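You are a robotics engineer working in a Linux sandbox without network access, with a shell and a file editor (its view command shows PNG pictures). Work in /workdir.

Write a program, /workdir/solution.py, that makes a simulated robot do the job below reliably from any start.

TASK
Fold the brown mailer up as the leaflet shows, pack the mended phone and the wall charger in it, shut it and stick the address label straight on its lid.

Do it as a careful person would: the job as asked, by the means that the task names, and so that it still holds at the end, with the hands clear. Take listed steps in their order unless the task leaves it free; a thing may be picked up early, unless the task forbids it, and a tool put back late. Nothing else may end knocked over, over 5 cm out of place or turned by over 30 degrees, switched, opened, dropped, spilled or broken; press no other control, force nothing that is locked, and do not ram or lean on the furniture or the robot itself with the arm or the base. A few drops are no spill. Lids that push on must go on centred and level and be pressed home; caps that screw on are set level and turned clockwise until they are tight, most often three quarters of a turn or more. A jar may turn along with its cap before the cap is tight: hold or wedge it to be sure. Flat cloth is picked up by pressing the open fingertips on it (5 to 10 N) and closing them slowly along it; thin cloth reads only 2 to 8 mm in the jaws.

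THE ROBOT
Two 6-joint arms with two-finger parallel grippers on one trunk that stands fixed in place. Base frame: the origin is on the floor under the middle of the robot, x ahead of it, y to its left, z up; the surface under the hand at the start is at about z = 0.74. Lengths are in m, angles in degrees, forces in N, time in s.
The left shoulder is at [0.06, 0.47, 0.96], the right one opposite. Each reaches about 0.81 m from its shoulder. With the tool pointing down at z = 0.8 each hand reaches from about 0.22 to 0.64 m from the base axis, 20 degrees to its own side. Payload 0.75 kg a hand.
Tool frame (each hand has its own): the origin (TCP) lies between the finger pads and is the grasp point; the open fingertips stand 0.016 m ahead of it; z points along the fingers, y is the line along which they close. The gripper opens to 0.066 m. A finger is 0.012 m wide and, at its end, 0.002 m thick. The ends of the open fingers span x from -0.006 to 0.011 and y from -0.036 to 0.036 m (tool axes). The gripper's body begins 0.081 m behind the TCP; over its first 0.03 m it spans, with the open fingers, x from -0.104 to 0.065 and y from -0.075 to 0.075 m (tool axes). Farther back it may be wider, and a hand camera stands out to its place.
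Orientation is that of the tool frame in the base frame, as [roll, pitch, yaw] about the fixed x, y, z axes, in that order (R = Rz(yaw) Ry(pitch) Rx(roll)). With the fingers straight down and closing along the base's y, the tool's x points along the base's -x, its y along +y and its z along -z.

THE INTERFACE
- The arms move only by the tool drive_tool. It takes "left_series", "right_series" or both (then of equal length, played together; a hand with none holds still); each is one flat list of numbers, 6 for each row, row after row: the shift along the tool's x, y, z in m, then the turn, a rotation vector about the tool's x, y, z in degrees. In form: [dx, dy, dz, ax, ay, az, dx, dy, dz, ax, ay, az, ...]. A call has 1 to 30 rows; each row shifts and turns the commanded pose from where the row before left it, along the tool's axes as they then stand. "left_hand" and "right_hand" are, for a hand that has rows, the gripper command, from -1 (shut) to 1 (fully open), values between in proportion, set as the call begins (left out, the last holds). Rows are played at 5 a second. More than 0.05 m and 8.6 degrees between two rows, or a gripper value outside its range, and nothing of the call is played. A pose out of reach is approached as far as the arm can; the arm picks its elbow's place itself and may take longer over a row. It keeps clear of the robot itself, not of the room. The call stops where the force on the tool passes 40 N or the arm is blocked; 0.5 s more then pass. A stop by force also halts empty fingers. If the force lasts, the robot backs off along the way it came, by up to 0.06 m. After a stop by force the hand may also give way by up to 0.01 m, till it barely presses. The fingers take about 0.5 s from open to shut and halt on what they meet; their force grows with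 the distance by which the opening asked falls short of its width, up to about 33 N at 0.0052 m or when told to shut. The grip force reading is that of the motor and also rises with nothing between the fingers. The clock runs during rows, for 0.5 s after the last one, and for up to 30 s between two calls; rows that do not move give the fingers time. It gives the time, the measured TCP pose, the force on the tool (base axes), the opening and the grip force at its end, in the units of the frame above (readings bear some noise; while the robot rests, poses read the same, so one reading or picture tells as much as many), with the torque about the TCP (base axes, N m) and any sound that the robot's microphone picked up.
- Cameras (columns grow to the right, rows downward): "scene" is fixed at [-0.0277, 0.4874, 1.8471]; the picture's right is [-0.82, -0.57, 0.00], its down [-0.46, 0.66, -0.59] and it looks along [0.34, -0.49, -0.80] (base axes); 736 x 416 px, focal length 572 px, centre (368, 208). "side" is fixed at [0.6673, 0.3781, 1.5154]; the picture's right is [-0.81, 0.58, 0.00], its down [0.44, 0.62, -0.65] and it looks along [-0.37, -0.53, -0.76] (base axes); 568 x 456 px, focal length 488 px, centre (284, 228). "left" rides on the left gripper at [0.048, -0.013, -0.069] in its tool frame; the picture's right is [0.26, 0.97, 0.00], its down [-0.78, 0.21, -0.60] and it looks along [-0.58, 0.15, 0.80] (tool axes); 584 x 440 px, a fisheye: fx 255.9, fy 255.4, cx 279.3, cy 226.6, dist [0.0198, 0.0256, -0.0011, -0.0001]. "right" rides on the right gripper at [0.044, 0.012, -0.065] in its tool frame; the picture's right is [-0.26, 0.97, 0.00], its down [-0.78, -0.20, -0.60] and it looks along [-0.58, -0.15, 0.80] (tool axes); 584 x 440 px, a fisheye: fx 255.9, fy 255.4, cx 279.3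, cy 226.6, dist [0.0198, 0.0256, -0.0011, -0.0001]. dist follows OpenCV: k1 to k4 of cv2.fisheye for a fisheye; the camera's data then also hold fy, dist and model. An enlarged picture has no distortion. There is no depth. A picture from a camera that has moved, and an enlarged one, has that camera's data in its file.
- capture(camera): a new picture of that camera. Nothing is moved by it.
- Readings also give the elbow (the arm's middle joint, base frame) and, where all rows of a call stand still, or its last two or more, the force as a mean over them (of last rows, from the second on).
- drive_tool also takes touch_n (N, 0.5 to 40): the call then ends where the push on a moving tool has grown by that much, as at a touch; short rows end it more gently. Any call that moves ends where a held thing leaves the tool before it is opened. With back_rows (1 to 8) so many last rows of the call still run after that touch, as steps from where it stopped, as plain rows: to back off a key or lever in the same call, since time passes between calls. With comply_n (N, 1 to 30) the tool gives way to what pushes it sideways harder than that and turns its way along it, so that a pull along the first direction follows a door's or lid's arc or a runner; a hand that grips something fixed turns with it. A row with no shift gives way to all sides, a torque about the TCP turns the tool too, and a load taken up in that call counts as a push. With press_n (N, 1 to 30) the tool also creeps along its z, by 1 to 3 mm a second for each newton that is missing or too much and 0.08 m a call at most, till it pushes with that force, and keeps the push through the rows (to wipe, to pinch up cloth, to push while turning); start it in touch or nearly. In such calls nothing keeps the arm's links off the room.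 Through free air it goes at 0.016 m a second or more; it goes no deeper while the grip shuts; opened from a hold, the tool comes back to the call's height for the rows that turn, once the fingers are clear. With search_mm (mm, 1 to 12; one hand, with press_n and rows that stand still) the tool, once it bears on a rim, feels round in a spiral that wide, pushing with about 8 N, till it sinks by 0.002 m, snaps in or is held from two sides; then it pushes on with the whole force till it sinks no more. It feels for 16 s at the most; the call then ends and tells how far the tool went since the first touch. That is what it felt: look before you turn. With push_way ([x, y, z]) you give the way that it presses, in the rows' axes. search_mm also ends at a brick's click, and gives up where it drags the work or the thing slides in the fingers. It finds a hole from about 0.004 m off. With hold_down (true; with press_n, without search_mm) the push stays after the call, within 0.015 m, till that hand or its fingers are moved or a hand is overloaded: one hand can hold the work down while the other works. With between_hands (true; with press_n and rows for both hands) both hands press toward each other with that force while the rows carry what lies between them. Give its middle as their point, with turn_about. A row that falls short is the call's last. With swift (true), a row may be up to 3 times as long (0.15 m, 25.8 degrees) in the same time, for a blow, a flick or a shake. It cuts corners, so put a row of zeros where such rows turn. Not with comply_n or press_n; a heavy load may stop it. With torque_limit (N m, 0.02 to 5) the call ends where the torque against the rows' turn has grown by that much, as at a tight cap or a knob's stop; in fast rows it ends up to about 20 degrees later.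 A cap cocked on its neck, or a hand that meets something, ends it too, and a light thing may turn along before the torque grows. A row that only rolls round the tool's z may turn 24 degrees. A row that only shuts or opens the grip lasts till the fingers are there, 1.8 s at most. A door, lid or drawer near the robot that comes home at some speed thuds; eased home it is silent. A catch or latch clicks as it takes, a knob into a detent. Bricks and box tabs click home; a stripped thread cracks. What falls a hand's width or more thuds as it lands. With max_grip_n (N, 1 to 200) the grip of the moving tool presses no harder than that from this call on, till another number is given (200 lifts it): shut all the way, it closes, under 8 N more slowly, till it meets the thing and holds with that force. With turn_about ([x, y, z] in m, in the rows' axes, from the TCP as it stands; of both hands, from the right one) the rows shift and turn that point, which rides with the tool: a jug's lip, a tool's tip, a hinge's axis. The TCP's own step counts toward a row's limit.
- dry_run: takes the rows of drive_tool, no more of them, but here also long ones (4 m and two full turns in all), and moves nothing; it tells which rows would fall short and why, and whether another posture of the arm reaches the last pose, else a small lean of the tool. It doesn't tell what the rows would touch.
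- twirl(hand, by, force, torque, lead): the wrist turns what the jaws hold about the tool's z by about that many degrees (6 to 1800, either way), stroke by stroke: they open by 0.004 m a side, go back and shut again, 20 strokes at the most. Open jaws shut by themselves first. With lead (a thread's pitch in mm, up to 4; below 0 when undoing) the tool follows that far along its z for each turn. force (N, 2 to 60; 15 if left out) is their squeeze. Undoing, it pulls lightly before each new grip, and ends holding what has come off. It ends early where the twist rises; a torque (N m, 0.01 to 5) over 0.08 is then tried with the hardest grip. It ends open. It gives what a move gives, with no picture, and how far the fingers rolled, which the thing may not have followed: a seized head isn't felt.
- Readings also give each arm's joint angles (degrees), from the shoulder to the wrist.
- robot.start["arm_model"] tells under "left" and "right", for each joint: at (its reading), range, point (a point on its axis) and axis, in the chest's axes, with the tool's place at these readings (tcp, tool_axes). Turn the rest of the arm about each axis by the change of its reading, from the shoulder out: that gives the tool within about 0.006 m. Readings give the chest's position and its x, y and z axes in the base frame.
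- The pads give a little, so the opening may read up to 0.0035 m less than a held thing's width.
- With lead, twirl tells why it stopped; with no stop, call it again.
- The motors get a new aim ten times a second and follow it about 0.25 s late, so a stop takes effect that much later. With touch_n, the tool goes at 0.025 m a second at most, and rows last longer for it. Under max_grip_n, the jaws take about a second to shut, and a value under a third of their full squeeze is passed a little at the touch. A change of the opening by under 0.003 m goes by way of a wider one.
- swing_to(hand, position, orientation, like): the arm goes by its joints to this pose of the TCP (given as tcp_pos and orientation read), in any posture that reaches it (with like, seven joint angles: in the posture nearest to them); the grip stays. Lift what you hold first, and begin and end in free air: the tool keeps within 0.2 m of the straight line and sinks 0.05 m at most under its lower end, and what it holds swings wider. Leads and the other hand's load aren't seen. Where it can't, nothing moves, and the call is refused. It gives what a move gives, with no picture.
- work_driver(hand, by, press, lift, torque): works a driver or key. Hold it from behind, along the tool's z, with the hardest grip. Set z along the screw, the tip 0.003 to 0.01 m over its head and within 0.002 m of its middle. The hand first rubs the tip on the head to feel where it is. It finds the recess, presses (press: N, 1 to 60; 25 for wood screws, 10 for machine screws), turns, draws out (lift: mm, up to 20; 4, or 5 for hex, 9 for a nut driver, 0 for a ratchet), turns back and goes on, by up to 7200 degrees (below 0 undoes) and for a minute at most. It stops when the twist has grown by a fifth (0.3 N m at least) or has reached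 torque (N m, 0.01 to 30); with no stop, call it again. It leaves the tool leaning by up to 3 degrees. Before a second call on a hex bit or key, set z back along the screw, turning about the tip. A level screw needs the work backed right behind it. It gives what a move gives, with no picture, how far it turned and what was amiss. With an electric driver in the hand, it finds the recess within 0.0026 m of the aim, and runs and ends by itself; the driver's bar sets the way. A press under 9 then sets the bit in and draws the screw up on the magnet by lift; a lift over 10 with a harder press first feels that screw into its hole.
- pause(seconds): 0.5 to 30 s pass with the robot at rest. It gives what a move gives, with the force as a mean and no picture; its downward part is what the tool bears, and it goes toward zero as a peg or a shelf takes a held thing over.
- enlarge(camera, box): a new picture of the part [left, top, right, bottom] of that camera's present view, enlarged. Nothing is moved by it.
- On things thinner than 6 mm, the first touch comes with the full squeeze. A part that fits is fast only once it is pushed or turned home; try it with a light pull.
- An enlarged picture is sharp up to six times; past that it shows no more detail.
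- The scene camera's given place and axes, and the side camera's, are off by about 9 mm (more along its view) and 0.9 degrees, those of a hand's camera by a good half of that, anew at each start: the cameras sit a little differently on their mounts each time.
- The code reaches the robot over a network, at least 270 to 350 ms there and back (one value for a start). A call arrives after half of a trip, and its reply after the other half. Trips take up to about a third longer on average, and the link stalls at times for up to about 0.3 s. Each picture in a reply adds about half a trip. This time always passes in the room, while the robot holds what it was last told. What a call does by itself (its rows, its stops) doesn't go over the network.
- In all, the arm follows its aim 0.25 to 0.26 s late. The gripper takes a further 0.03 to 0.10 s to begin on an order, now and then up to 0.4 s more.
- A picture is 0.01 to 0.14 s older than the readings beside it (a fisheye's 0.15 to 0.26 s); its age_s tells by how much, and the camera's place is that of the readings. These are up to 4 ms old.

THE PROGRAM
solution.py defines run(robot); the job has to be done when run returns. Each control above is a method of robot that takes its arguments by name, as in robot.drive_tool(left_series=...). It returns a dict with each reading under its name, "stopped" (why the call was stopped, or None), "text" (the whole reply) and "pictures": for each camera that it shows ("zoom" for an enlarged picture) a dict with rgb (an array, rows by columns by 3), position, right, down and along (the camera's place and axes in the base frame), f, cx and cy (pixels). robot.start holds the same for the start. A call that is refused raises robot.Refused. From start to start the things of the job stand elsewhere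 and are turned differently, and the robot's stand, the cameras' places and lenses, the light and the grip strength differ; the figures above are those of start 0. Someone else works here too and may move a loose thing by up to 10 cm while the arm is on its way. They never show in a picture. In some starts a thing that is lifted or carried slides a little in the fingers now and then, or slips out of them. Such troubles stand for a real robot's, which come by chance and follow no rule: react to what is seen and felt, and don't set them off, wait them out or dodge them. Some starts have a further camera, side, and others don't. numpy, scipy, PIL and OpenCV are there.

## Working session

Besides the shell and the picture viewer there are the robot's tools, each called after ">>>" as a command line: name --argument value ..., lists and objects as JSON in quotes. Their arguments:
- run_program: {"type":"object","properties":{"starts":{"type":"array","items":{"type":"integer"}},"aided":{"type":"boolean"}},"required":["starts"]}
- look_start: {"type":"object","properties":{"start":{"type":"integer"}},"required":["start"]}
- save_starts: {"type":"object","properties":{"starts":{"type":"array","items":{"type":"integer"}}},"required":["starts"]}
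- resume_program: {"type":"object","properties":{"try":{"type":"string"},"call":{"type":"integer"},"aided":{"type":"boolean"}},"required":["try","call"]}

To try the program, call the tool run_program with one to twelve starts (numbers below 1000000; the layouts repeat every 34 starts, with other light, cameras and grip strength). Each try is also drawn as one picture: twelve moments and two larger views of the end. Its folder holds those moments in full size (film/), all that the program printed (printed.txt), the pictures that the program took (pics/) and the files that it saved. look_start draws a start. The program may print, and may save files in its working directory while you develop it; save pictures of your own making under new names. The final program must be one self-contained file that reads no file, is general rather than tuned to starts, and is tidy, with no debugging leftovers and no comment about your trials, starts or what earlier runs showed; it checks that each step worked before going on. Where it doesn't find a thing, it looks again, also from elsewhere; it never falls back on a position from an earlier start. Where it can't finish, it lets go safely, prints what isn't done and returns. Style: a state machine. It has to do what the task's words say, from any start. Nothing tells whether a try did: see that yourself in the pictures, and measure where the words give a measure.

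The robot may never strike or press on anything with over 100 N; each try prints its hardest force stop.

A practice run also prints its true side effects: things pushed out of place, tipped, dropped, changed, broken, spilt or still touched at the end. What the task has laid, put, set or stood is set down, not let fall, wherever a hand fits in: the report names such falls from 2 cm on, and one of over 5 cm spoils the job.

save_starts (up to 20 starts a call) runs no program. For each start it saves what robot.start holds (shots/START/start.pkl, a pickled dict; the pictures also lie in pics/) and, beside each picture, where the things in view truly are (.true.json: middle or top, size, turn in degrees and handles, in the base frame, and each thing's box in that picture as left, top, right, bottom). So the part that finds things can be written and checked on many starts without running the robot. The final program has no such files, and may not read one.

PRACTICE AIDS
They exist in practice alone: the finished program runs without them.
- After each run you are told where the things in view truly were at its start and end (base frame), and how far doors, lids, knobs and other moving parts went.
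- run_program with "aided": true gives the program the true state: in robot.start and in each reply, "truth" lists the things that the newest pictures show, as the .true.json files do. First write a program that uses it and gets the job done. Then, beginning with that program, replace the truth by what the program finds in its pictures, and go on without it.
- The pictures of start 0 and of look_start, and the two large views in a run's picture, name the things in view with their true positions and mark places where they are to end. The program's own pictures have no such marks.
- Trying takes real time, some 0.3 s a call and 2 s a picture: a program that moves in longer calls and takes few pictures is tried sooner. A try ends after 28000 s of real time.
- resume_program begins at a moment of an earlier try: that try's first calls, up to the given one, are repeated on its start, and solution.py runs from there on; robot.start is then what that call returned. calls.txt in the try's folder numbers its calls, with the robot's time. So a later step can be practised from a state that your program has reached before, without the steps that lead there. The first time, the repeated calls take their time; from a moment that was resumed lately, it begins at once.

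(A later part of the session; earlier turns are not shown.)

>>> run_program --starts '[12,0,20,3,9]' --aided true

```text
start 12: the program ran to its end; ended at 511 s after 370 calls; force stops 0; side effects: none; picture: runs/082_start12/film.png
truly, at the start (base frame, m): brown mailer middle [0.332, -0.066, 0.741], turned -85.0 degrees; mended phone middle [0.288, -0.341, 0.748], turned -37.0 degrees; brown mailer inside top [0.336, -0.066, 0.743], turned -85.0 degrees; wall charger middle [0.555, -0.262, 0.749], turned -54.0 degrees; address label middle [0.515, 0.187, 0.815], turned -56.0 degrees; brown mailer left outer wall middle [0.321, 0.051, 0.741], turned to -0.0 degrees (shut 90.0, open 0.0); brown mailer left wall top middle [0.318, 0.084, 0.741], turned to -0.0 degrees (shut 90.0, open 0.0); brown mailer left back ear middle [0.401, 0.048, 0.741], turned to 0.0 degrees (shut 90.0, open 0.0); brown mailer left inner wall middle [0.315, 0.116, 0.741], turned to -0.0 degrees (shut 90.0, open 0.0); brown mailer left front ear middle [0.243, 0.034, 0.741], turned to -0.0 degrees (shut 90.0, open 0.0); brown mailer left lid wing middle [0.483, 0.046, 0.741], turned to 0.0 degrees (shut 90.0, open 0.0); brown mailer back wall middle [0.412, -0.059, 0.741], turned to -0.0 degrees (shut 90.0, open 0.0); brown mailer front wall middle [0.251, -0.073, 0.741], turned to 0.0 degrees (shut 90.0, open 0.0); brown mailer right inner wall middle [0.348, -0.248, 0.741], turned to -0.0 degrees (shut 90.0, open 0.0); brown mailer right wall top middle [0.345, -0.217, 0.741], turned to -0.0 degrees (shut 90.0, open 0.0); brown mailer right outer wall middle [0.342, -0.184, 0.741], turned to -0.0 degrees (shut 90.0, open 0.0)
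truly, at the end (base frame, m): brown mailer middle [0.274, -0.062, 0.742], turned -90.0 degrees; mended phone middle [0.288, -0.341, 0.748], turned -37.0 degrees; brown mailer inside top [0.278, -0.062, 0.743], turned -90.0 degrees; wall charger middle [0.555, -0.262, 0.749], turned -54.0 degrees; address label middle [0.515, 0.187, 0.815], turned -56.0 degrees; brown mailer left lid wing middle [0.343, 0.037, 0.849], turned to 1.1 degrees (shut 90.0, open 0.0); brown mailer right lid wing middle [0.345, -0.16, 0.849], turned to 0.2 degrees (shut 90.0, open 0.0); brown mailer left inner wall middle [0.273, 0.121, 0.742], turned to 0.3 degrees (shut 90.0, open 0.0); brown mailer right inner wall middle [0.275, -0.245, 0.742], turned to 0.3 degrees (shut 90.0, open 0.0); brown mailer left wall top middle [0.273, 0.089, 0.742], turned to -0.3 degrees (shut 90.0, open 0.0); brown mailer left back ear middle [0.334, 0.045, 0.768], turned to -9.8 degrees (shut 90.0, open 0.0); brown mailer right wall top middle [0.275, -0.213, 0.742], turned to 0.3 degrees (shut 90.0, open 0.0); brown mailer right back ear middle [0.335, -0.169, 0.768], turned to -9.8 degrees (shut 90.0, open 0.0); brown mailer left outer wall middle [0.273, 0.056, 0.742], turned to 0.0 degrees (shut 90.0, open 0.0); brown mailer right outer wall middle [0.275, -0.18, 0.742], turned to 0.2 degrees (shut 90.0, open 0.0); brown mailer right front ear middle [0.213, -0.169, 0.768], turned to -15.7 degrees (shut 90.0, open 0.0)
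truly, parts that move: brown mailer left outer wall turns from 90 (shut) to 0 (open) degrees: -0 at the start, -0.8 to 6.3 on the way, 0 at the end; brown mailer left wall top turns from 90 (shut) to 0 (open) degrees: -0 at the start, -0.8 to 2.3 on the way, -0.3 at the end; brown mailer left back ear turns from 90 (shut) to 0 (open) degrees: 0 at the start, -23.8 to 5.7 on the way, -9.8 at the end; brown mailer left inner wall turns from 90 (shut) to 0 (open) degrees: -0 at the start, -0 to 1 on the way, 0.3 at the end; brown mailer left front ear turns from 90 (shut) to 0 (open) degrees: -0 at the start, -34.3 to 4.2 on the way, -15.8 at the end; brown mailer left lid wing turns from 90 (shut) to 0 (open) degrees: 0 at the start, 0 to 1.4 on the way, 1.1 at the end; brown mailer back wall turns from 90 (shut) to 0 (open) degrees: -0 at the start, -0.1 to 147.8 on the way, 79.6 at the end; brown mailer front wall turns from 90 (shut) to 0 (open) degrees: 0 at the start, 0 to 149 on the way, 80.7 at the end

start 0: the program ran to its end; ended at 924 s after 662 calls; force stops 0; side effects: none; picture: runs/082_start0/film.png
truly, at the start (base frame, m): brown mailer middle [0.319, -0.069, 0.741], turned -73.0 degrees; mended phone middle [0.405, -0.342, 0.748], turned 44.0 degrees; brown mailer inside top [0.322, -0.068, 0.743], turned -73.0 degrees; wall charger middle [0.541, -0.329, 0.749], turned -3.0 degrees; address label middle [0.442, 0.202, 0.815], turned -89.0 degrees; brown mailer left back ear middle [0.362, 0.057, 0.741], turned to 0.0 degrees (shut 90.0, open 0.0); brown mailer left outer wall middle [0.283, 0.043, 0.741], turned to -0.0 degrees (shut 90.0, open 0.0); brown mailer left wall top middle [0.273, 0.075, 0.741], turned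 to -0.0 degrees (shut 90.0, open 0.0); brown mailer left inner wall middle [0.264, 0.105, 0.741], turned to -0.0 degrees (shut 90.0, open 0.0); brown mailer left lid wing middle [0.442, 0.073, 0.741], turned to 0.0 degrees (shut 90.0, open 0.0); brown mailer back wall middle [0.396, -0.045, 0.741], turned to -0.0 degrees (shut 90.0, open 0.0); brown mailer left front ear middle [0.21, 0.009, 0.741], turned to -0.0 degrees (shut 90.0, open 0.0); brown mailer lid middle [0.472, -0.021, 0.741], turned to -0.0 degrees (shut 90.0, open 0.0); label feeder middle [0.488, 0.203, 0.777], turned -89.0 degrees; brown mailer front wall middle [0.242, -0.093, 0.741], turned to 0.0 degrees (shut 90.0, open 0.0); brown mailer tuck flap middle [0.544, 0.002, 0.741], turned to -0.0 degrees (shut 90.0, open 0.0)
truly, at the end (base frame, m): brown mailer middle [0.331, 0.016, 0.741], turned -92.0 degrees; mended phone middle [0.405, -0.342, 0.748], turned 44.0 degrees; brown mailer inside top [0.335, 0.016, 0.743], turned -92.0 degrees; wall charger middle [0.541, -0.329, 0.749], turned -3.0 degrees; address label middle [0.442, 0.202, 0.815], turned -89.0 degrees; brown mailer right wall top middle [0.327, -0.109, 0.791], turned to 38.5 degrees (shut 90.0, open 0.0); brown mailer right inner wall middle [0.328, -0.082, 0.804], turned to 70.6 degrees (shut 90.0, open 0.0); brown mailer right lid wing middle [0.399, -0.085, 0.849], turned to 1.2 degrees (shut 90.0, open 0.0); brown mailer left inner wall middle [0.336, 0.199, 0.744], turned to 1.0 degrees (shut 90.0, open 0.0); brown mailer left lid wing middle [0.405, 0.112, 0.849], turned to 1.1 degrees (shut 90.0, open 0.0); black plug middle [0.261, 0.322, 0.746], turned 180.0 degrees; brown mailer left wall top middle [0.335, 0.167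, 0.742], turned to 1.0 degrees (shut 90.0, open 0.0); brown mailer right outer wall middle [0.328, -0.091, 0.765], turned to 51.4 degrees (shut 90.0, open 0.0); brown mailer left front ear middle [0.3, 0.106, 0.772], turned to 79.3 degrees (shut 90.0, open 0.0); brown mailer right front ear middle [0.295, -0.072, 0.772], turned to 79.9 degrees (shut 90.0, open 0.0); white plug middle [0.316, 0.357, 0.744], turned 180.0 degrees
truly, parts that move: brown mailer left back ear turns from 90 (shut) to 0 (open) degrees: 0 at the start, -24 to 158.5 on the way, 81.1 at the end; brown mailer left outer wall turns from 90 (shut) to 0 (open) degrees: -0 at the start, -0.8 to 5.3 on the way, 0.6 at the end; brown mailer left wall top turns from 90 (shut) to 0 (open) degrees: -0 at the start, -0.9 to 2.4 on the way, 1 at the end; brown mailer left inner wall turns from 90 (shut) to 0 (open) degrees: -0 at the start, -0 to 1.9 on the way, 1 at the end; brown mailer left lid wing turns from 90 (shut) to 0 (open) degrees: 0 at the start, 0 to 3.1 on the way, 1.1 at the end; brown mailer back wall turns from 90 (shut) to 0 (open) degrees: -0 at the start, -0 to 147.9 on the way, 79.3 at the end; brown mailer left front ear turns from 90 (shut) to 0 (open) degrees: -0 at the start, -23.9 to 152.8 on the way, 79.3 at the end; brown mailer lid turns from 90 (shut) to 0 (open) degrees: -0 at the start, -0.4 to 9.1 on the way, 0.2 at the end

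start 20: the program ran to its end; ended at 280 s after 205 calls; force stops 0; side effects: rp mailer right front ear is still touched; rp mailer right side is still touched; rp mailer does not stay where it was left; picture: runs/082_start20/film.png
truly, at the start (base frame, m): brown mailer middle [0.328, -0.099, 0.741], turned -87.0 degrees; mended phone middle [0.372, -0.411, 0.748], turned -74.0 degrees; brown mailer inside top [0.332, -0.098, 0.743], turned -87.0 degrees; wall charger middle [0.603, -0.334, 0.749], turned -174.0 degrees; address label middle [0.509, 0.166, 0.815], turned -91.0 degrees; brown mailer right inner wall middle [0.337, -0.281, 0.741], turned to -0.0 degrees (shut 90.0, open 0.0); brown mailer right wall top middle [0.335, -0.249, 0.741], turned to -0.0 degrees (shut 90.0, open 0.0); brown mailer right outer wall middle [0.334, -0.216, 0.741], turned to -0.0 degrees (shut 90.0, open 0.0); brown mailer right back ear middle [0.413, -0.202, 0.741], turned to 0.0 degrees (shut 90.0, open 0.0); brown mailer right front ear middle [0.254, -0.209, 0.741], turned to -0.0 degrees (shut 90.0, open 0.0); brown mailer left outer wall middle [0.323, 0.019, 0.741], turned to -0.0 degrees (shut 90.0, open 0.0); brown mailer right lid wing middle [0.493, -0.19, 0.741], turned to 0.0 degrees (shut 90.0, open 0.0); brown mailer left wall top middle [0.322, 0.052, 0.741], turned to -0.0 degrees (shut 90.0, open 0.0); brown mailer left front ear middle [0.244, 0.005, 0.741], turned to -0.0 degrees (shut 90.0, open 0.0); brown mailer left inner wall middle [0.32, 0.084, 0.741], turned to -0.0 degrees (shut 90.0, open 0.0); brown mailer left back ear middle [0.403, 0.012, 0.741], turned to 0.0 degrees (shut 90.0, open 0.0)
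truly, at the end (base frame, m): brown mailer middle [0.384, -0.486, 0.891], turned -166.0 degrees; mended phone middle [0.372, -0.411, 0.748], turned -74.0 degrees; brown mailer inside top [0.384, -0.49, 0.889], turned -166.0 degrees; wall charger middle [0.603, -0.335, 0.749], turned -174.0 degrees; address label middle [0.509, 0.166, 0.815], turned -91.0 degrees; brown mailer right front ear middle [0.289, -0.453, 0.979], turned to -8.0 degrees (shut 90.0, open 0.0); brown mailer right outer wall middle [0.273, -0.509, 0.924], turned to -10.6 degrees (shut 90.0, open 0.0); brown mailer front wall middle [0.389, -0.43, 0.948], turned to 20.5 degrees (shut 90.0, open 0.0); brown mailer right wall top middle [0.241, -0.513, 0.93], turned to 1.2 degrees (shut 90.0, open 0.0); brown mailer right inner wall middle [0.21, -0.518, 0.936], turned to 1.2 degrees (shut 90.0, open 0.0); brown mailer right back ear middle [0.283, -0.572, 0.875], turned to 0.4 degrees (shut 90.0, open 0.0); brown mailer back wall middle [0.382, -0.549, 0.84], turned to 0.3 degrees (shut 90.0, open 0.0); brown mailer left front ear middle [0.488, -0.407, 0.913], turned to 1.4 degrees (shut 90.0, open 0.0); black plug middle [0.311, 0.272, 0.746], turned 180.0 degrees; brown mailer left outer wall middle [0.493, -0.459, 0.854], turned to 0.7 degrees (shut 90.0, open 0.0); brown mailer right lid wing middle [0.29, -0.633, 0.821], turned to 0.1 degrees (shut 90.0, open 0.0)
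truly, parts that move: brown mailer right inner wall turns from 90 (shut) to 0 (open) degrees: -0 at the start, -0.1 to 1.3 on the way, 1.2 at the end; brown mailer right wall top turns from 90 (shut) to 0 (open) degrees: -0 at the start, -0 to 1.3 on the way, 1.2 at the end; brown mailer right outer wall turns from 90 (shut) to 0 (open) degrees: -0 at the start, -10.8 to 0.3 on the way, -10.6 at the end; brown mailer right back ear turns from 90 (shut) to 0 (open) degrees: 0 at the start, 0 to 0.4 on the way, 0.4 at the end; brown mailer right front ear turns from 90 (shut) to 0 (open) degrees: -0 at the start, -8 to 7.2 on the way, -8 at the end; brown mailer left outer wall turns from 90 (shut) to 0 (open) degrees: -0 at the start, -0 to 6.9 on the way, 0.7 at the end; brown mailer right lid wing turns from 90 (shut) to 0 (open) degrees: 0 at the start, 0 to 0.1 on the way, 0.1 at the end; brown mailer left wall top turns from 90 (shut) to 0 (open) degrees: -0 at the start, -0 to 0.7 on the way, 0.7 at the end

start 3: the program ran to its end; ended at 1046 s after 729 calls; force stops 1, the hardest at 51 N; side effects: none; picture: runs/082_start3/film.png
truly, at the start (base frame, m): brown mailer middle [0.228, 0.034, 0.741], turned -93.0 degrees; mended phone middle [0.292, -0.219, 0.748], turned -177.0 degrees; brown mailer inside top [0.232, 0.034, 0.743], turned -93.0 degrees; wall charger middle [0.46, -0.187, 0.749], turned -36.0 degrees; address label middle [0.344, 0.391, 0.815], turned -109.0 degrees; brown mailer left back ear middle [0.313, 0.138, 0.741], turned to 0.0 degrees (shut 90.0, open 0.0); brown mailer left lid wing middle [0.394, 0.125, 0.741], turned to 0.0 degrees (shut 90.0, open 0.0); brown mailer back wall middle [0.309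, 0.03, 0.741], turned to -0.0 degrees (shut 90.0, open 0.0); brown mailer left outer wall middle [0.234, 0.152, 0.741], turned to -0.0 degrees (shut 90.0, open 0.0); brown mailer left wall top middle [0.236, 0.185, 0.741], turned to -0.0 degrees (shut 90.0, open 0.0); brown mailer right back ear middle [0.303, -0.077, 0.741], turned to 0.0 degrees (shut 90.0, open 0.0); brown mailer lid middle [0.389, 0.027, 0.741], turned to -0.0 degrees (shut 90.0, open 0.0); brown mailer right lid wing middle [0.384, -0.072, 0.741], turned to 0.0 degrees (shut 90.0, open 0.0); brown mailer left inner wall middle [0.237, 0.217, 0.741], turned to -0.0 degrees (shut 90.0, open 0.0); brown mailer right outer wall middle [0.223, -0.084, 0.741], turned to -0.0 degrees (shut 90.0, open 0.0); brown mailer right wall top middle [0.221, -0.116, 0.741], turned to -0.0 degrees (shut 90.0, open 0.0)
truly, at the end (base frame, m): brown mailer middle [0.328, 0.012, 0.741], turned -89.0 degrees; mended phone middle [0.518, -0.105, 0.748], turned 90.0 degrees; brown mailer inside top [0.332, 0.012, 0.743], turned -89.0 degrees; wall charger middle [0.46, -0.187, 0.749], turned -36.0 degrees; address label middle [0.344, 0.391, 0.815], turned -109.0 degrees; brown mailer right wall top middle [0.331, -0.113, 0.791], turned to 41.5 degrees (shut 90.0, open 0.0); brown mailer left lid wing middle [0.393, 0.112, 0.849], turned to 1.1 degrees (shut 90.0, open 0.0); brown mailer right inner wall middle [0.33, -0.086, 0.804], turned to 67.0 degrees (shut 90.0, open 0.0); brown mailer right lid wing middle [0.397, -0.085, 0.849], turned to 1.4 degrees (shut 90.0, open 0.0); brown mailer left inner wall middle [0.324, 0.195, 0.744], turned to 1.0 degrees (shut 90.0, open 0.0); brown mailer left wall top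 middle [0.325, 0.163, 0.742], turned to 1.0 degrees (shut 90.0, open 0.0); brown mailer right outer wall middle [0.33, -0.095, 0.765], turned to 51.1 degrees (shut 90.0, open 0.0); brown mailer right front ear middle [0.297, -0.077, 0.772], turned to 80.5 degrees (shut 90.0, open 0.0); brown mailer left front ear middle [0.293, 0.102, 0.772], turned to 76.1 degrees (shut 90.0, open 0.0); brown mailer left outer wall middle [0.326, 0.13, 0.742], turned to 0.7 degrees (shut 90.0, open 0.0); brown mailer left back ear middle [0.361, 0.101, 0.773], turned to 81.1 degrees (shut 90.0, open 0.0)
truly, parts that move: brown mailer left back ear turns from 90 (shut) to 0 (open) degrees: 0 at the start, -22.2 to 158.4 on the way, 81.1 at the end; brown mailer left lid wing turns from 90 (shut) to 0 (open) degrees: 0 at the start, -0.1 to 2.4 on the way, 1.1 at the end; brown mailer back wall turns from 90 (shut) to 0 (open) degrees: -0 at the start, -0 to 147 on the way, 79 at the end; brown mailer left outer wall turns from 90 (shut) to 0 (open) degrees: -0 at the start, -1.6 to 5.4 on the way, 0.7 at the end; brown mailer left wall top turns from 90 (shut) to 0 (open) degrees: -0 at the start, -1.4 to 2.5 on the way, 1 at the end; brown mailer right back ear turns from 90 (shut) to 0 (open) degrees: 0 at the start, -22.2 to 162.6 on the way, 86.4 at the end; brown mailer lid turns from 90 (shut) to 0 (open) degrees: -0 at the start, -0.3 to 19.2 on the way, 5.9 at the end; brown mailer right lid wing turns from 90 (shut) to 0 (open) degrees: 0 at the start, 0 to 2.2 on the way, 1.4 at the end

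start 9: the program ran to its end; ended at 698 s after 509 calls; force stops 2, the hardest at 40 N; side effects: none; picture: runs/082_start9/film.png
truly, at the start (base frame, m): brown mailer middle [0.317, -0.05, 0.741], turned -101.0 degrees; mended phone middle [0.291, -0.351, 0.748], turned 130.0 degrees; brown mailer inside top [0.321, -0.051, 0.743], turned -101.0 degrees; wall charger middle [0.452, -0.292, 0.749], turned 128.0 degrees; address label middle [0.407, 0.222, 0.815], turned -101.0 degrees; brown mailer left front ear middle [0.26, 0.071, 0.741], turned to -0.0 degrees (shut 90.0, open 0.0); brown mailer left outer wall middle [0.34, 0.066, 0.741], turned to -0.0 degrees (shut 90.0, open 0.0); brown mailer front wall middle [0.238, -0.035, 0.741], turned to 0.0 degrees (shut 90.0, open 0.0); brown mailer left wall top middle [0.347, 0.098, 0.741], turned to -0.0 degrees (shut 90.0, open 0.0); brown mailer left inner wall middle [0.353, 0.129, 0.741], turned to -0.0 degrees (shut 90.0, open 0.0); brown mailer right inner wall middle [0.282, -0.23, 0.741], turned to -0.0 degrees (shut 90.0, open 0.0); brown mailer left back ear middle [0.416, 0.04, 0.741], turned to 0.0 degrees (shut 90.0, open 0.0); brown mailer back wall middle [0.397, -0.066, 0.741], turned to -0.0 degrees (shut 90.0, open 0.0); brown mailer right back ear middle [0.374, -0.171, 0.741], turned to 0.0 degrees (shut 90.0, open 0.0); brown mailer right lid wing middle [0.456, -0.178, 0.741], turned to 0.0 degrees (shut 90.0, open 0.0); brown mailer right wall top middle [0.288, -0.198, 0.741], turned to -0.0 degrees (shut 90.0, open 0.0)
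truly, at the end (base frame, m): brown mailer middle [0.263, -0.121, 0.742], turned -96.0 degrees; mended phone middle [0.523, -0.339, 0.748], turned 90.0 degrees; brown mailer inside top [0.267, -0.121, 0.743], turned -96.0 degrees; wall charger middle [0.243, -0.379, 0.749], turned 0.0 degrees; address label middle [0.407, 0.222, 0.815], turned -101.0 degrees; brown mailer right lid wing middle [0.323, -0.226, 0.849], turned to 0.3 degrees (shut 90.0, open 0.0); brown mailer left lid wing middle [0.344, -0.031, 0.849], turned to 1.1 degrees (shut 90.0, open 0.0); brown mailer left inner wall middle [0.283, 0.061, 0.742], turned to 0.4 degrees (shut 90.0, open 0.0); brown mailer right back ear middle [0.312, -0.234, 0.768], turned to -8.7 degrees (shut 90.0, open 0.0); brown mailer right inner wall middle [0.244, -0.303, 0.742], turned to 0.4 degrees (shut 90.0, open 0.0); brown mailer left wall top middle [0.279, 0.029, 0.742], turned to -0.2 degrees (shut 90.0, open 0.0); brown mailer left back ear middle [0.334, -0.021, 0.769], turned to -8.7 degrees (shut 90.0, open 0.0); brown mailer right wall top middle [0.247, -0.271, 0.742], turned to 0.4 degrees (shut 90.0, open 0.0); brown mailer left outer wall middle [0.276, -0.004, 0.742], turned to -0.2 degrees (shut 90.0, open 0.0); brown mailer right outer wall middle [0.251, -0.238, 0.742], turned to 0.3 degrees (shut 90.0, open 0.0); brown mailer left front ear middle [0.209, -0.007, 0.766], turned to -9.4 degrees (shut 90.0, open 0.0)
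truly, parts that move: brown mailer left front ear turns from 90 (shut) to 0 (open) degrees: -0 at the start, -25.8 to 0.6 on the way, -9.4 at the end; brown mailer left outer wall turns from 90 (shut) to 0 (open) degrees: -0 at the start, -1 to 2.8 on the way, -0.2 at the end; brown mailer front wall turns from 90 (shut) to 0 (open) degrees: 0 at the start, 0 to 146.4 on the way, 65.4 at the end; brown mailer left wall top turns from 90 (shut) to 0 (open) degrees: -0 at the start, -0.8 to 3 on the way, -0.2 at the end; brown mailer left inner wall turns from 90 (shut) to 0 (open) degrees: -0 at the start, -0 to 1.1 on the way, 0.4 at the end; brown mailer right inner wall turns from 90 (shut) to 0 (open) degrees: -0 at the start, -0.1 to 0.6 on the way, 0.4 at the end; brown mailer left back ear turns from 90 (shut) to 0 (open) degrees: 0 at the start, -21.7 to 10.2 on the way, -8.7 at the end; brown mailer back wall turns from 90 (shut) to 0 (open) degrees: -0 at the start, -0.3 to 147 on the way, 79.4 at the end
```

```bash
cd /workdir; for k in 0 3; do echo "--- $k"; sed -n '/fold_sides/,$p' runs/082_start$k/out.txt | cut -c1-150 | grep -v '^room\|^route' | grep -v ' look front=8.$' | head -42; done
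```

```text
--- 0
== #492 t671 fold_sides
 #506 lowered l -45,-52,31 e(-1,1,0) g1.9/33 r 179,-17,45 e(1,-1,1) g0.2/26 back=77 Rinner=9 Rtop=10 Router=27
 #508 up l -45,-52,31 e(-1,1,0) g1.9/33 r 92,-13,102 e(-1,-2,3) g0.2/25 Rinner=6 Rtop=7 Rfear=89 Router=86 Rbear=88
 #517 roll r 95,-6,64 e(4,2,2) g45.0/0 Rinner=31 Rtop=60 Router=90 Rbear=94
 #518 roll r 95,-6,62 e(4,2,3) g44.4/0 Rinner=33 Rtop=66
 #520 roll r 72,-7,53 e(1,1,3) g48.9/0 Rtop=72 Rbear=97
 #523 roll r 75,-7,14 e(0,1,3) g32.5/1 Rinner=90 Rtop=66 Rbear=89
 #524 closed r 87,-10,14 e(1,-2,-3) g8.3/24 box(3,-2,-1,t1) Rinner=114
 #525 down r 87,-10,12 e(1,-2,0) g8.3/24 box(3,-2,-1) Rinner=118 Rtop=62
 #526 eased r 88,-12,6 e(2,-4,-6) g9.6/1 box(3,-3,-2) back=79
 #528 open r 88,-14,5 e(-0,-2,-1) g30.0/0 box(3,-3,-2) Rinner=111 Rtop=58
  #533 look box(3,-3,-2) Rinner=69 Rtop=38 Rfear=85 Router=52 Rbear=82
  !! [('fold_sides', 1743), ('roll_side', 1804), ('expect', 1545)] 
fold_sides: the right outer stands at 52 degrees
  #541 look front=82 Rfear=80
== #548 t750 fold_sides
  #560 look box(1,-6,0) front=90 Rfear=86
 #567 drawn r 84,-13,63 e(-0,-5,-2) g0.1/26 Rtop=43 Rfear=88 Router=73 Rbear=96
 #568 flat r 78,-13,62 e(-3,-5,2) g0.1/26 Rinner=62 Rtop=49 Router=78 Rbear=112
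 #571 roof r 80,-7,50 e(-2,1,7) g47.7/0 back=92 Rinner=73 Rtop=42 Router=76 Rbear=156
 #573 roll r 68,-8,59 e(-3,-0,9) g49.2/1 back=81 Rinner=69 Rtop=39 Router=85 Rbear=88
 #576 roll r 77,-8,12 e(2,0,1) g31.5/0 Rinner=103 Rtop=56 Router=89
 #577 closed r 85,-9,14 e(-0,-1,-3) g8.1/25 box(1,-0,-1,t1) Rinner=119 Rtop=61
 #578 down r 86,-11,12 e(0,-3,0) g8.1/25 
 #579 eased r 87,-14,7 e(1,-6,-5) g8.4/20 box(2,-2,-2) Rinner=117 Rtop=63
 #581 open r 87,-16,6 e(-0,-2,-1) g30.5/0 box(3,-3,-2) Rinner=109 Rtop=60
  #586 look box(2,-2,-1) Rinner=70 Rtop=38 Rfear=86 Router=52 Rbear=85
  !! [('fold_sides', 1737), ('roll_side', 1804), ('expect', 1545)] 
fold_sides: the right outer stands at 52 degrees
  #594 look front=82 Rfear=80
== #601 t833 fold_sides
  #612 look box(1,-5,-0) back=78 front=89 Rfear=86
  #619 look box(1,-2,-1) 
 #627 drawn r 83,-14,62 e(-1,-6,-3) g0.0/26 Rinner=73 Rtop=41 Router=64 Rbear=96
 #628 flat r 77,-14,62 e(-4,-6,2) g0.0/26 Rfear=88 Router=70 Rbear=112
 #632 roof r 80,-6,50 e(-3,1,7) g48.3/0 back=92 Rinner=75 Router=73 Rbear=159
 #634 roll r 71,-8,49 e(0,0,-1) g48.4/0 back=81 Router=84 Rbear=89
 #637 roll r 76,-9,9 e(1,-1,-2) g31.7/0 Rinner=102 Rtop=56 Router=89
 #638 closed r 86,-9,11 e(0,-1,-6) g8.5/25 box(1,1,-0,t1) Rinner=119 Rtop=60 Rfear=90
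 #639 down r 86,-10,9 e(1,-2,-3) g8.5/24 box(2,1,-1) 
 #640 eased r 86,-12,5 e(1,-4,-7) g9.2/4 box(2,0,-1) Rinner=116 Rtop=63
 #642 open r 87,-13,3 e(1,-1,-1) g30.6/0 box(2,0,-1) Rinner=109
--- 3
== #579 t801 fold_sides
 #585 lowered l -42,-52,33 e(-1,2,-0) g1.9/33 r 184,-16,44 e(2,-1,-1) g0.2/26 back=78 Router=22 Rtop=11 Rinner=10
 #587 up l -42,-52,33 e(-1,1,-0) g1.9/33 r 93,-15,100 e(0,-3,1) g0.2/26 Rbear=88 Router=86 Rtop=7 Rinner=6 Rfear=89
 #597 roll r 98,-4,63 e(6,4,1) g44.5/0 Rbear=95 Router=90 Rtop=68 Rinner=30
 #598 roll r 96,-4,61 e(5,4,2) g44.5/0 Rtop=73 Rinner=34
 #600 roll r 74,-4,51 e(3,4,1) g48.5/0 Rbear=97 Rtop=75 Rinner=37
 #603 roll r 77,-6,11 e(2,2,-0) g31.9/0 Rbear=89 Rtop=70 Rinner=88
 #604 closed r 88,-9,11 e(2,-1,-6) g8.4/24 box(3,-1,-1,t2) Rinner=111
 #605 down r 88,-9,10 e(2,-1,-2) g8.3/24 box(3,-1,-1) 
 #606 eased r 88,-9,10 e(2,-0,-2) g8.3/15 box(3,-1,-1) back=81 Rtop=65 Rinner=115
 #608 open r 88,-10,8 e(0,-1,-1) g29.9/0 box(3,-2,-1) Rtop=63 Rinner=106
  #612 look box(4,-2,-1) Rbear=84 Router=52 Rtop=41 Rinner=66 Rfear=86
  !! [('fold_sides', 1743), ('roll_side', 1804), ('expect', 1545)] 
fold_sides: the right outer stands at 52 degrees
  #620 look box(3,2,0) Rfear=80 front=83
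== #627 t878 fold_sides
  #639 look box(2,-5,0,t1) back=78 Rfear=85 front=89
 #647 drawn r 80,-10,65 e(-4,-2,0) g0.0/25 box(-2,-0,0) Rbear=88 Router=86 Rtop=51 Rinner=62 Rfear=89
 #648 flat r 77,-10,62 e(-4,-2,2) g0.0/25 box(-2,-0,0) Rtop=73
 #653 roof r 81,-5,51 e(-0,2,7) g47.8/0 box(-2,-1,0) Rbear=156 Router=76 Rtop=45 Rinner=70
 #655 roll r 65,-10,60 e(-6,-2,10) g48.9/1 box(-2,-2,-0) back=82 Rbear=89 Router=87 Rtop=41 Rinner=67
  #657 STOP stopped in row 2 (right hand): the force on the tool passed its limit at 51 N (the reading
  !! [('fold_sides', 1737), ('roll_side', 1790), ('work', 1055)] box(-4,1,1) 
fold_sides: stopped in row 2 (right hand): the force on the tool passed its limit at 51 N (the readings are from after the stop); the commanded pose i
  #668 look box(-23,2,-1) Rbear=86 Router=52 Rfear=81 front=83
== #675 t956 fold_sides
  #687 look box(0,-4,0) back=80 Rfear=86 front=89
 #696 drawn r 81,-9,65 e(-3,-1,0) g0.2/24 Rbear=88 Router=86 Rtop=52 Rinner=60 Rfear=89
 #697 flat r 77,-9,62 e(-4,-1,2) g0.2/24 Router=88 Rtop=74 Rinner=63
 #700 roof r 82,-5,51 e(0,3,6) g47.9/0 Rbear=151 Router=76 Rtop=46 Rinner=69
 #702 roll r 70,-7,51 e(-1,1,1) g48.2/1 Rbear=88 Router=84 Rinner=72
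 #705 roll r 74,-8,12 e(-1,0,1) g31.9/0 Router=88 Rtop=60 Rinner=97
 #706 closed r 86,-9,13 e(0,-1,-4) g8.1/24 box(1,0,-0,t1) Rtop=66 Rinner=114
 #707 down r 86,-10,10 e(0,-2,-2) g8.1/25 
 #708 eased r 86,-10,10 e(0,-2,-2) g9.3/2 
 #710 open r 85,-10,10 e(-1,0,0) g29.9/0 Rtop=64 Rinner=104
  #714 look Router=52 Rtop=42 Rinner=67 Rfear=86
  !! [('fold_sides', 1737), ('roll_side', 1804), ('expect', 1545)] 
fold_sides: the right outer stands at 52 degrees
  #722 look box(2,0,-0) Rfear=80 front=83
== #729 t1043 end {'Lbear': 81, 'Lwing': 1, 'back': 79, 'Louter': 1, 'Ltop': 1, 'Rbear': 86, 'lid': 6, 'Rwing': 1, 'Linner': 1, 'Router': 51, 'Rtop': 
```

```bash
cd /workdir && for k in 12 9; do echo "--- $k"; grep -v '^route' runs/082_start$k/out.txt | cut -c1-150 | grep -v ' look front=8.$' | grep -B4 -A2 '!!' | head -50 ; done; echo --- 20; tail -32 runs/082_start20/out.txt | cut -c1-140
```

```text
--- 12
  #154 look box(28,15,-9) Louter=1 Lbear=3 Lfear=1 Rfear=1
== #154 t224 stand_front
room right [ 337.5 -100.   -50. ] 16
  #171 look box(3,20,-11) 
  !! [('stand_front', 1633), ('make_room', 1284), ('move', 1367)] box(1,-7,5) 
stand_front: left hand out of reach, approached as far as the arm can: row 4 (row 4: the arm would meet the robot's body; short by 0.011 m and 3.0 deg
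  #182 look box(0,-7,5) 
--
 #313 back l -160,1,4 e(-0,1,0) g59.7/0 r 2,7,34 e(-8,-2,10) g0.0/25 Lbear=-24 back=148 Rbear=-24
  #322 look box(0,-4,-1) Lbear=-10 back=80 Rbear=-10
== #322 t451 fold_ears
room right [337.5 -60.  -90. ] 16
  !! [('fold_ears', 1695), ('steady', 1681), ('hold', 1389)] 
fold_ears: left hand out of reach, approached as far as the arm can: row 3 (row 3: the arm would meet the robot's body; short by 0.011 m and 0.0 degre
== #338 t470 fold_ears
room right [337.5 -60.  -90. ] 16
  !! [('fold_ears', 1695), ('steady', 1681), ('hold', 1389)] 
fold_ears: left hand out of reach, approached as far as the arm can: row 3 (row 3: the arm would meet the robot's body; short by 0.012 m and 0.0 degre
== #354 t490 fold_ears
room right [337.5 -60.  -90. ] 16
  !! [('fold_ears', 1695), ('steady', 1681), ('hold', 1389)] 
fold_ears: left hand out of reach, approached as far as the arm can: row 3 (row 3: the arm would meet the robot's body; short by 0.013 m and 0.0 degre
== #370 t509 end {'Louter': 0, 'Ltop': 0, 'Lbear': -10, 'Linner': 0, 'Lfear': -16, 'Lwing': 1, 'back': 80, 'front': 81, 'Rinner': 0, 'Rtop': 0, 'Route
--- 9
room right None 16
  #274 look box(-1,-8,-0) front=89
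room right None 14
  #278 STOP stopped in row 10 (right hand): the force on the tool passed its limit at 40 N (the readin
  !! [('crease_back', 1613), ('work', 1055), ('go', 321)] box(9,19,7,t22) Louter=2 front=79 Ltop=3 Lbear=10 back=9 Lwing=11 lid=10
crease_back: stopped in row 10 (right hand): the force on the tool passed its limit at 40 N (the readings are from after the stop); the commanded pose
  #289 look box(11,25,5) Lbear=1 back=-0 Lwing=1 lid=0
--
room right None 15
  #306 look box(-0,-7,-1) front=89
room right None 14
  #310 STOP stopped in row 10 (right hand): the force on the tool passed its limit at 40 N (the readin
  !! [('crease_back', 1613), ('work', 1055), ('go', 321)] box(7,17,5,t21) front=79 Lbear=8 back=10 Lwing=8 lid=9
crease_back: stopped in row 10 (right hand): the force on the tool passed its limit at 40 N (the readings are from after the stop); the commanded pose
  #321 look box(9,19,4) Lbear=1 back=-0 Lwing=1 lid=0
--
 #447 back l -159,1,3 e(1,1,-0) g60.1/0 r 5,8,32 e(-5,-0,8) g0.0/26 Ltop=-1 Lbear=-22 back=147 Rbear=-22
  #457 look box(1,-4,-2) Lbear=-9 back=79 Rbear=-9
== #457 t633 fold_ears
room right [ 337.5 -120.   -90. ] 16
  !! [('fold_ears', 1695), ('steady', 1681), ('hold', 1389)] 
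fold_ears: left hand out of reach, approached as far as the arm can: row 15 (row 15: the arm would meet the robot's body; short by 0.009 m and 4.0 deg
== #471 t651 fold_ears
room right [ 337.5 -120.   -90. ] 16
  !! [('fold_ears', 1695), ('steady', 1681), ('hold', 1389)] 
fold_ears: left hand out of reach, approached as far as the arm can: row 1 (row 1: the arm would meet the robot's body; short by 0.006 m and 0.0 degre
== #490 t673 fold_ears
room right [ 337.5 -120.   -90. ] 16
  !! [('fold_ears', 1695), ('steady', 1681), ('hold', 1389)] 
fold_ears: left hand out of reach, approached as far as the arm can: row 1 (row 1: the arm would meet the robot's body; short by 0.006 m and 0.0 degre
== #509 t696 end {'Lfear': -9, 'Louter': 0, 'front': 65, 'Ltop': 0, 'Linner': 0, 'Rinner': 0, 'Lbear': -9, 'back': 79, 'Rbear': -9, 'Rwing': 0, 'Rtop'
--- 20
 #138 turned r 97,-76,4 e(-1,2,-1) g41.6/0 
 #140 rocked r 96,-82,14 e(-2,2,3) g58.4/0 box(3,-1,-1) 
  #145 look box(3,-1,-1) 
 #156 landed r 97,-82,0 e(-1,-0,1) g61.9/0 
 #158 squeezed r 97,-84,-0 e(-1,-1,1) g51.6/26 
 #159 turned r 97,-83,3 e(-1,-4,-2) g51.5/26 front=10
 #160 turned r 98,-78,11 e(-0,-1,-2) g51.4/25 Rfear=-2 front=25
 #161 turned r 97,-72,18 e(-1,-1,-1) g51.3/25 box(-2,-0,2) front=42
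 #162 turned r 97,-68,22 e(-1,-1,0) g51.2/25 box(-1,0,2) Rfear=-5 front=52
 #163 turned r 98,-73,13 e(0,4,0) g51.6/25 box(3,8,-1) front=25
 #165 rocked r 94,-75,23 e(-4,0,4) g57.7/0 box(-3,4,1,t3) Router=-6 Rfear=2 Louter=2 front=22
  #170 look box(-1,7,4,t7) Router=-2 Rfear=7 Louter=7 Lfear=5 Lbear=6
  #177 look box(269,-18,-85,t34) Router=-9 Rfear=-4 Louter=1 Lfear=1 Lbear=2
== #177 t257 stand_front
room left [387.5 -60.  -95. ] 16
  !! [('stand_front', 1633), ('make_room', 1284), ('move', 1365)] box(20,100,3,t43) Router=-11 Rfear=-7
stand_front: the left hand cannot reach [ 0.5 -0.4  0.8]
  #183 look box(21,98,3,t44) 
  #187 look box(-0,-0,0,t44) 
== #187 t263 stand_front
room right [ 412.5 -100.   -85. ] 16
  !! [('stand_front', 1633), ('make_room', 1284), ('move', 1365)] box(0,0,0,t44) 
stand_front: the left hand cannot reach [ 0.5 -0.5  0.8]
  #192 look box(-0,-0,0,t44) 
  #196 look box(0,-1,0,t44) 
== #196 t269 stand_front
room right [ 412.5 -100.   -85. ] 16
  !! [('stand_front', 1633), ('make_room', 1284), ('move', 1365)] box(-0,-0,-0,t44) 
stand_front: the left hand cannot reach [ 0.5 -0.5  0.8]
  #201 look box(-0,-0,0,t44) 
  #205 look box(0,-1,-0,t45) 
== #205 t276 end {'Rinner': 1, 'Rtop': 1, 'Router': -11, 'Rbear': 0, 'Rfear': -8, 'Louter': 1, 'Rwing': 0, 'Ltop': 1, 'Lfear': 1, 'Linner': 
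```

```bash
cd /workdir && for r in 049 050 051 052 053; do echo "--- $r"; f=$(ls runs/${r}_*/out.txt 2>/dev/null || ls runs/${r}_*/printed.txt); grep -n "back\b\|back=\|'back'\|roll" $f | tail -14 | cut -c1-230; done; grep -h "back wall turns" runs/05[0-6]*/*.txt | head -3 | cut -c1-100
```

```text
--- 049
2:#256 lifted l -53,-52,67.4 e(0,4,1.7) g1.8/33 r 235,-4,23.1 e(-0,8,1.1) g0.0/25 box(-4,0,1,t16) outerL=6 topL=3 innerL=2 back=78 front=80
6:#265 up l -44,-52,31.4 e(-2,4,0.2) g1.8/33 r 94,-6,102.3 e(0,6,3.0) g0.0/26 box(0,0,0) back=76 innerR=6 topR=7 outerR=85 fearR=89 bearR=88
7:== #265 roll
8:#269 roll r 88,-0,94.1 e(2,7,3.5) g49.6/0 box(0,0,0) innerR=13 topR=22 outerR=90 bearR=90
9:#272 roll r 76,1,77.6 e(3,8,3.9) g49.6/0 box(0,0,0) innerR=20 topR=44
10:#275 roll r 71,0,66.5 e(1,8,4.7) g49.7/0 box(0,0,0) innerR=22 topR=61 bearR=94
11:#278 roll r 71,0,53.3 e(1,8,5.3) g49.7/0 box(0,0,0) innerR=38 topR=68
12:#281 roll r 73,0,40.2 e(-1,8,4.2) g41.9/0 box(0,0,0) innerR=56 topR=72 outerR=87 bearR=89
13:#284 roll r 75,-1,30.9 e(-3,7,5.9) g33.5/1 box(0,0,0) innerR=78 topR=68
17:#292 squeezed r 83,-1,26.3 e(-0,3,4.3) g14.4/1 box(0,0,0) back=78 innerR=118 topR=54 outerR=90
20:== #302 next {'topL': 1, 'bearL': -6, 'innerL': 2, 'fearL': -6, 'back': 79, 'front': 90, 'innerR': 70, 'topR': 39, 'outerR': 52, 'fearR': 86, 'bearR': 81, 'wingR': 1, 'tuck': 1}
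--- 050
9:== #321 next {'topL': 1, 'bearL': -6, 'innerL': 2, 'fearL': -6, 'back': 80, 'front': 90, 'innerR': 101, 'topR': 54, 'outerR': 88, 'fearR': 89, 'bearR': 89, 'wingR': 1, 'tuck': 1}
--- 051
1:== #265 roll
2:#271 roll r 106,-5,77.4 e(2,3,0.0) g44.5/0 box(0,0,0) topR=10 outerR=90 bearR=90
3:#274 roll r 100,-4,70.8 e(4,3,0.8) g44.4/0 box(0,0,0) innerR=10 topR=39
4:#277 roll r 94,-4,64.3 e(3,4,2.3) g44.3/0 box(0,0,0) innerR=19 topR=68 bearR=96
5:#280 roll r 94,-4,61.5 e(2,4,2.5) g44.2/0 box(0,0,0) innerR=24 topR=75 bearR=98
6:#283 roll r 77,-5,60.7 e(4,3,0.7) g49.1/0 box(0,0,0) back=78 innerR=18
7:#286 roll r 72,-4,52.5 e(1,4,2.5) g48.3/0 box(0,0,0) innerR=30
8:#289 roll r 73,-5,41.1 e(-0,3,3.1) g42.0/0 box(0,0,0) innerR=55 topR=73 bearR=96
9:#292 roll r 75,-5,28.8 e(-2,3,2.8) g31.9/1 box(0,0,0) innerR=76 outerR=88 bearR=89
10:#295 roll r 79,-6,20.7 e(-2,2,2.7) g27.7/2 box(0,0,0) innerR=93 topR=69
11:#298 roll r 81,-6,15.0 e(-2,2,1.0) g18.2/1 box(0,0,0) innerR=102
13:#303 roll r 86,-8,7.5 e(2,-3,-3.5) g12.0/1 box(0,0,0) back=80 innerR=116 topR=63 outerR=90
16:== #313 next {'topL': 1, 'bearL': -6, 'innerL': 2, 'fearL': -6, 'back': 80, 'front': 90, 'innerR': 69, 'topR': 43, 'outerR': 52, 'fearR': 86, 'bearR': 81, 'wingR': 1, 'tuck': 1}
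--- 052
2:#114 f2.5 r 4,15,39.7 e(-6,-2,5.3) g0.0/26 box(0,0,-0) bearL=-5 back=138 bearR=-5 lid=1
3:#117 f4 r 3,13,36.7 e(-7,1,7.7) g0.0/25 box(0,0,-0) bearL=-11 back=142 bearR=-11
4:#120 f6 r 4,11,33.9 e(-6,1,7.8) g0.0/26 box(0,0,-0) bearL=-19 back=146 bearR=-19
5:#123 f8 r 4,9,31.5 e(-6,1,8.4) g0.0/26 box(0,0,-0) bearL=-28 back=148 bearR=-28
6:#126 f10 r 4,7,29.4 e(-6,0,7.9) g0.0/26 box(0,0,-0) bearL=-36 back=151 bearR=-36
7:#129 f13 r 4,6,26.1 e(-6,-1,6.2) g0.0/26 box(0,0,-0) bearL=-53 back=156 front=71 bearR=-53 lid=-2
8:#137 done l -157,1,29.5 e(2,2,0.8) g59.5/0 r 109,115,222.9 e(1,5,3.4) g0.0/26 box(0,0,-0) bearL=-28 back=92 front=69 bearR=-28 lid=1
9:== #137 next {'bearL': -28, 'fearL': -6, 'back': 92, 'front': 69, 'fearR': -6, 'bearR': -28}
--- 053
13:#192 up l -45,-52,34.5 e(-0,1,-0.1) g1.8/33 r 143,-6,87.1 e(-1,7,3.6) g0.0/26 box(0,0,-0,t2) back=85 front=91 outerR=56 fearR=87 bearR=84
15:== #195 roll
16:#201 roll r 107,-4,76.2 e(3,4,-1.2) g44.7/0 box(0,0,-0) topR=10 outerR=90
17:#204 roll r 100,-3,69.8 e(5,4,-0.2) g44.4/0 box(0,0,-0) innerR=10 topR=41 bearR=90
18:#207 roll r 95,-4,61.5 e(3,4,-0.5) g44.4/0 box(0,0,-0) topR=86
19:#210 roll r 95,-4,58.8 e(3,4,-0.2) g44.6/0 box(0,0,-0) innerR=8 topR=93
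20:#213 roll r 76,-5,59.9 e(3,2,-0.1) g48.3/0 box(0,0,-0) innerR=6 topR=86
21:#216 roll r 71,-4,52.0 e(0,4,2.0) g48.3/0 box(0,0,-0) innerR=10 topR=94
22:#219 roll r 72,-5,40.3 e(-1,3,2.3) g42.3/0 box(0,0,0) innerR=27 topR=98
23:#222 roll r 75,-5,28.0 e(-3,2,2.0) g34.4/0 box(0,0,0) innerR=46
24:#225 roll r 77,-6,20.8 e(-3,2,2.8) g25.0/1 box(0,0,0) innerR=60
25:#228 roll r 78,-6,20.1 e(-5,2,6.1) g21.5/18 box(0,0,0) innerR=67 topR=95
26:#231 roll r 79,-6,20.1 e(-6,3,9.1) g21.4/18 box(0,0,0) innerR=70 topR=93
29:== #241 next {'topL': 1, 'bearL': -28, 'innerL': 2, 'fearL': -6, 'back': 86, 'front': 89, 'innerR': 40, 'topR': 58, 'outerR': 52, 'fearR': 86, 'bearR': 83, 'wingR': 1}
```

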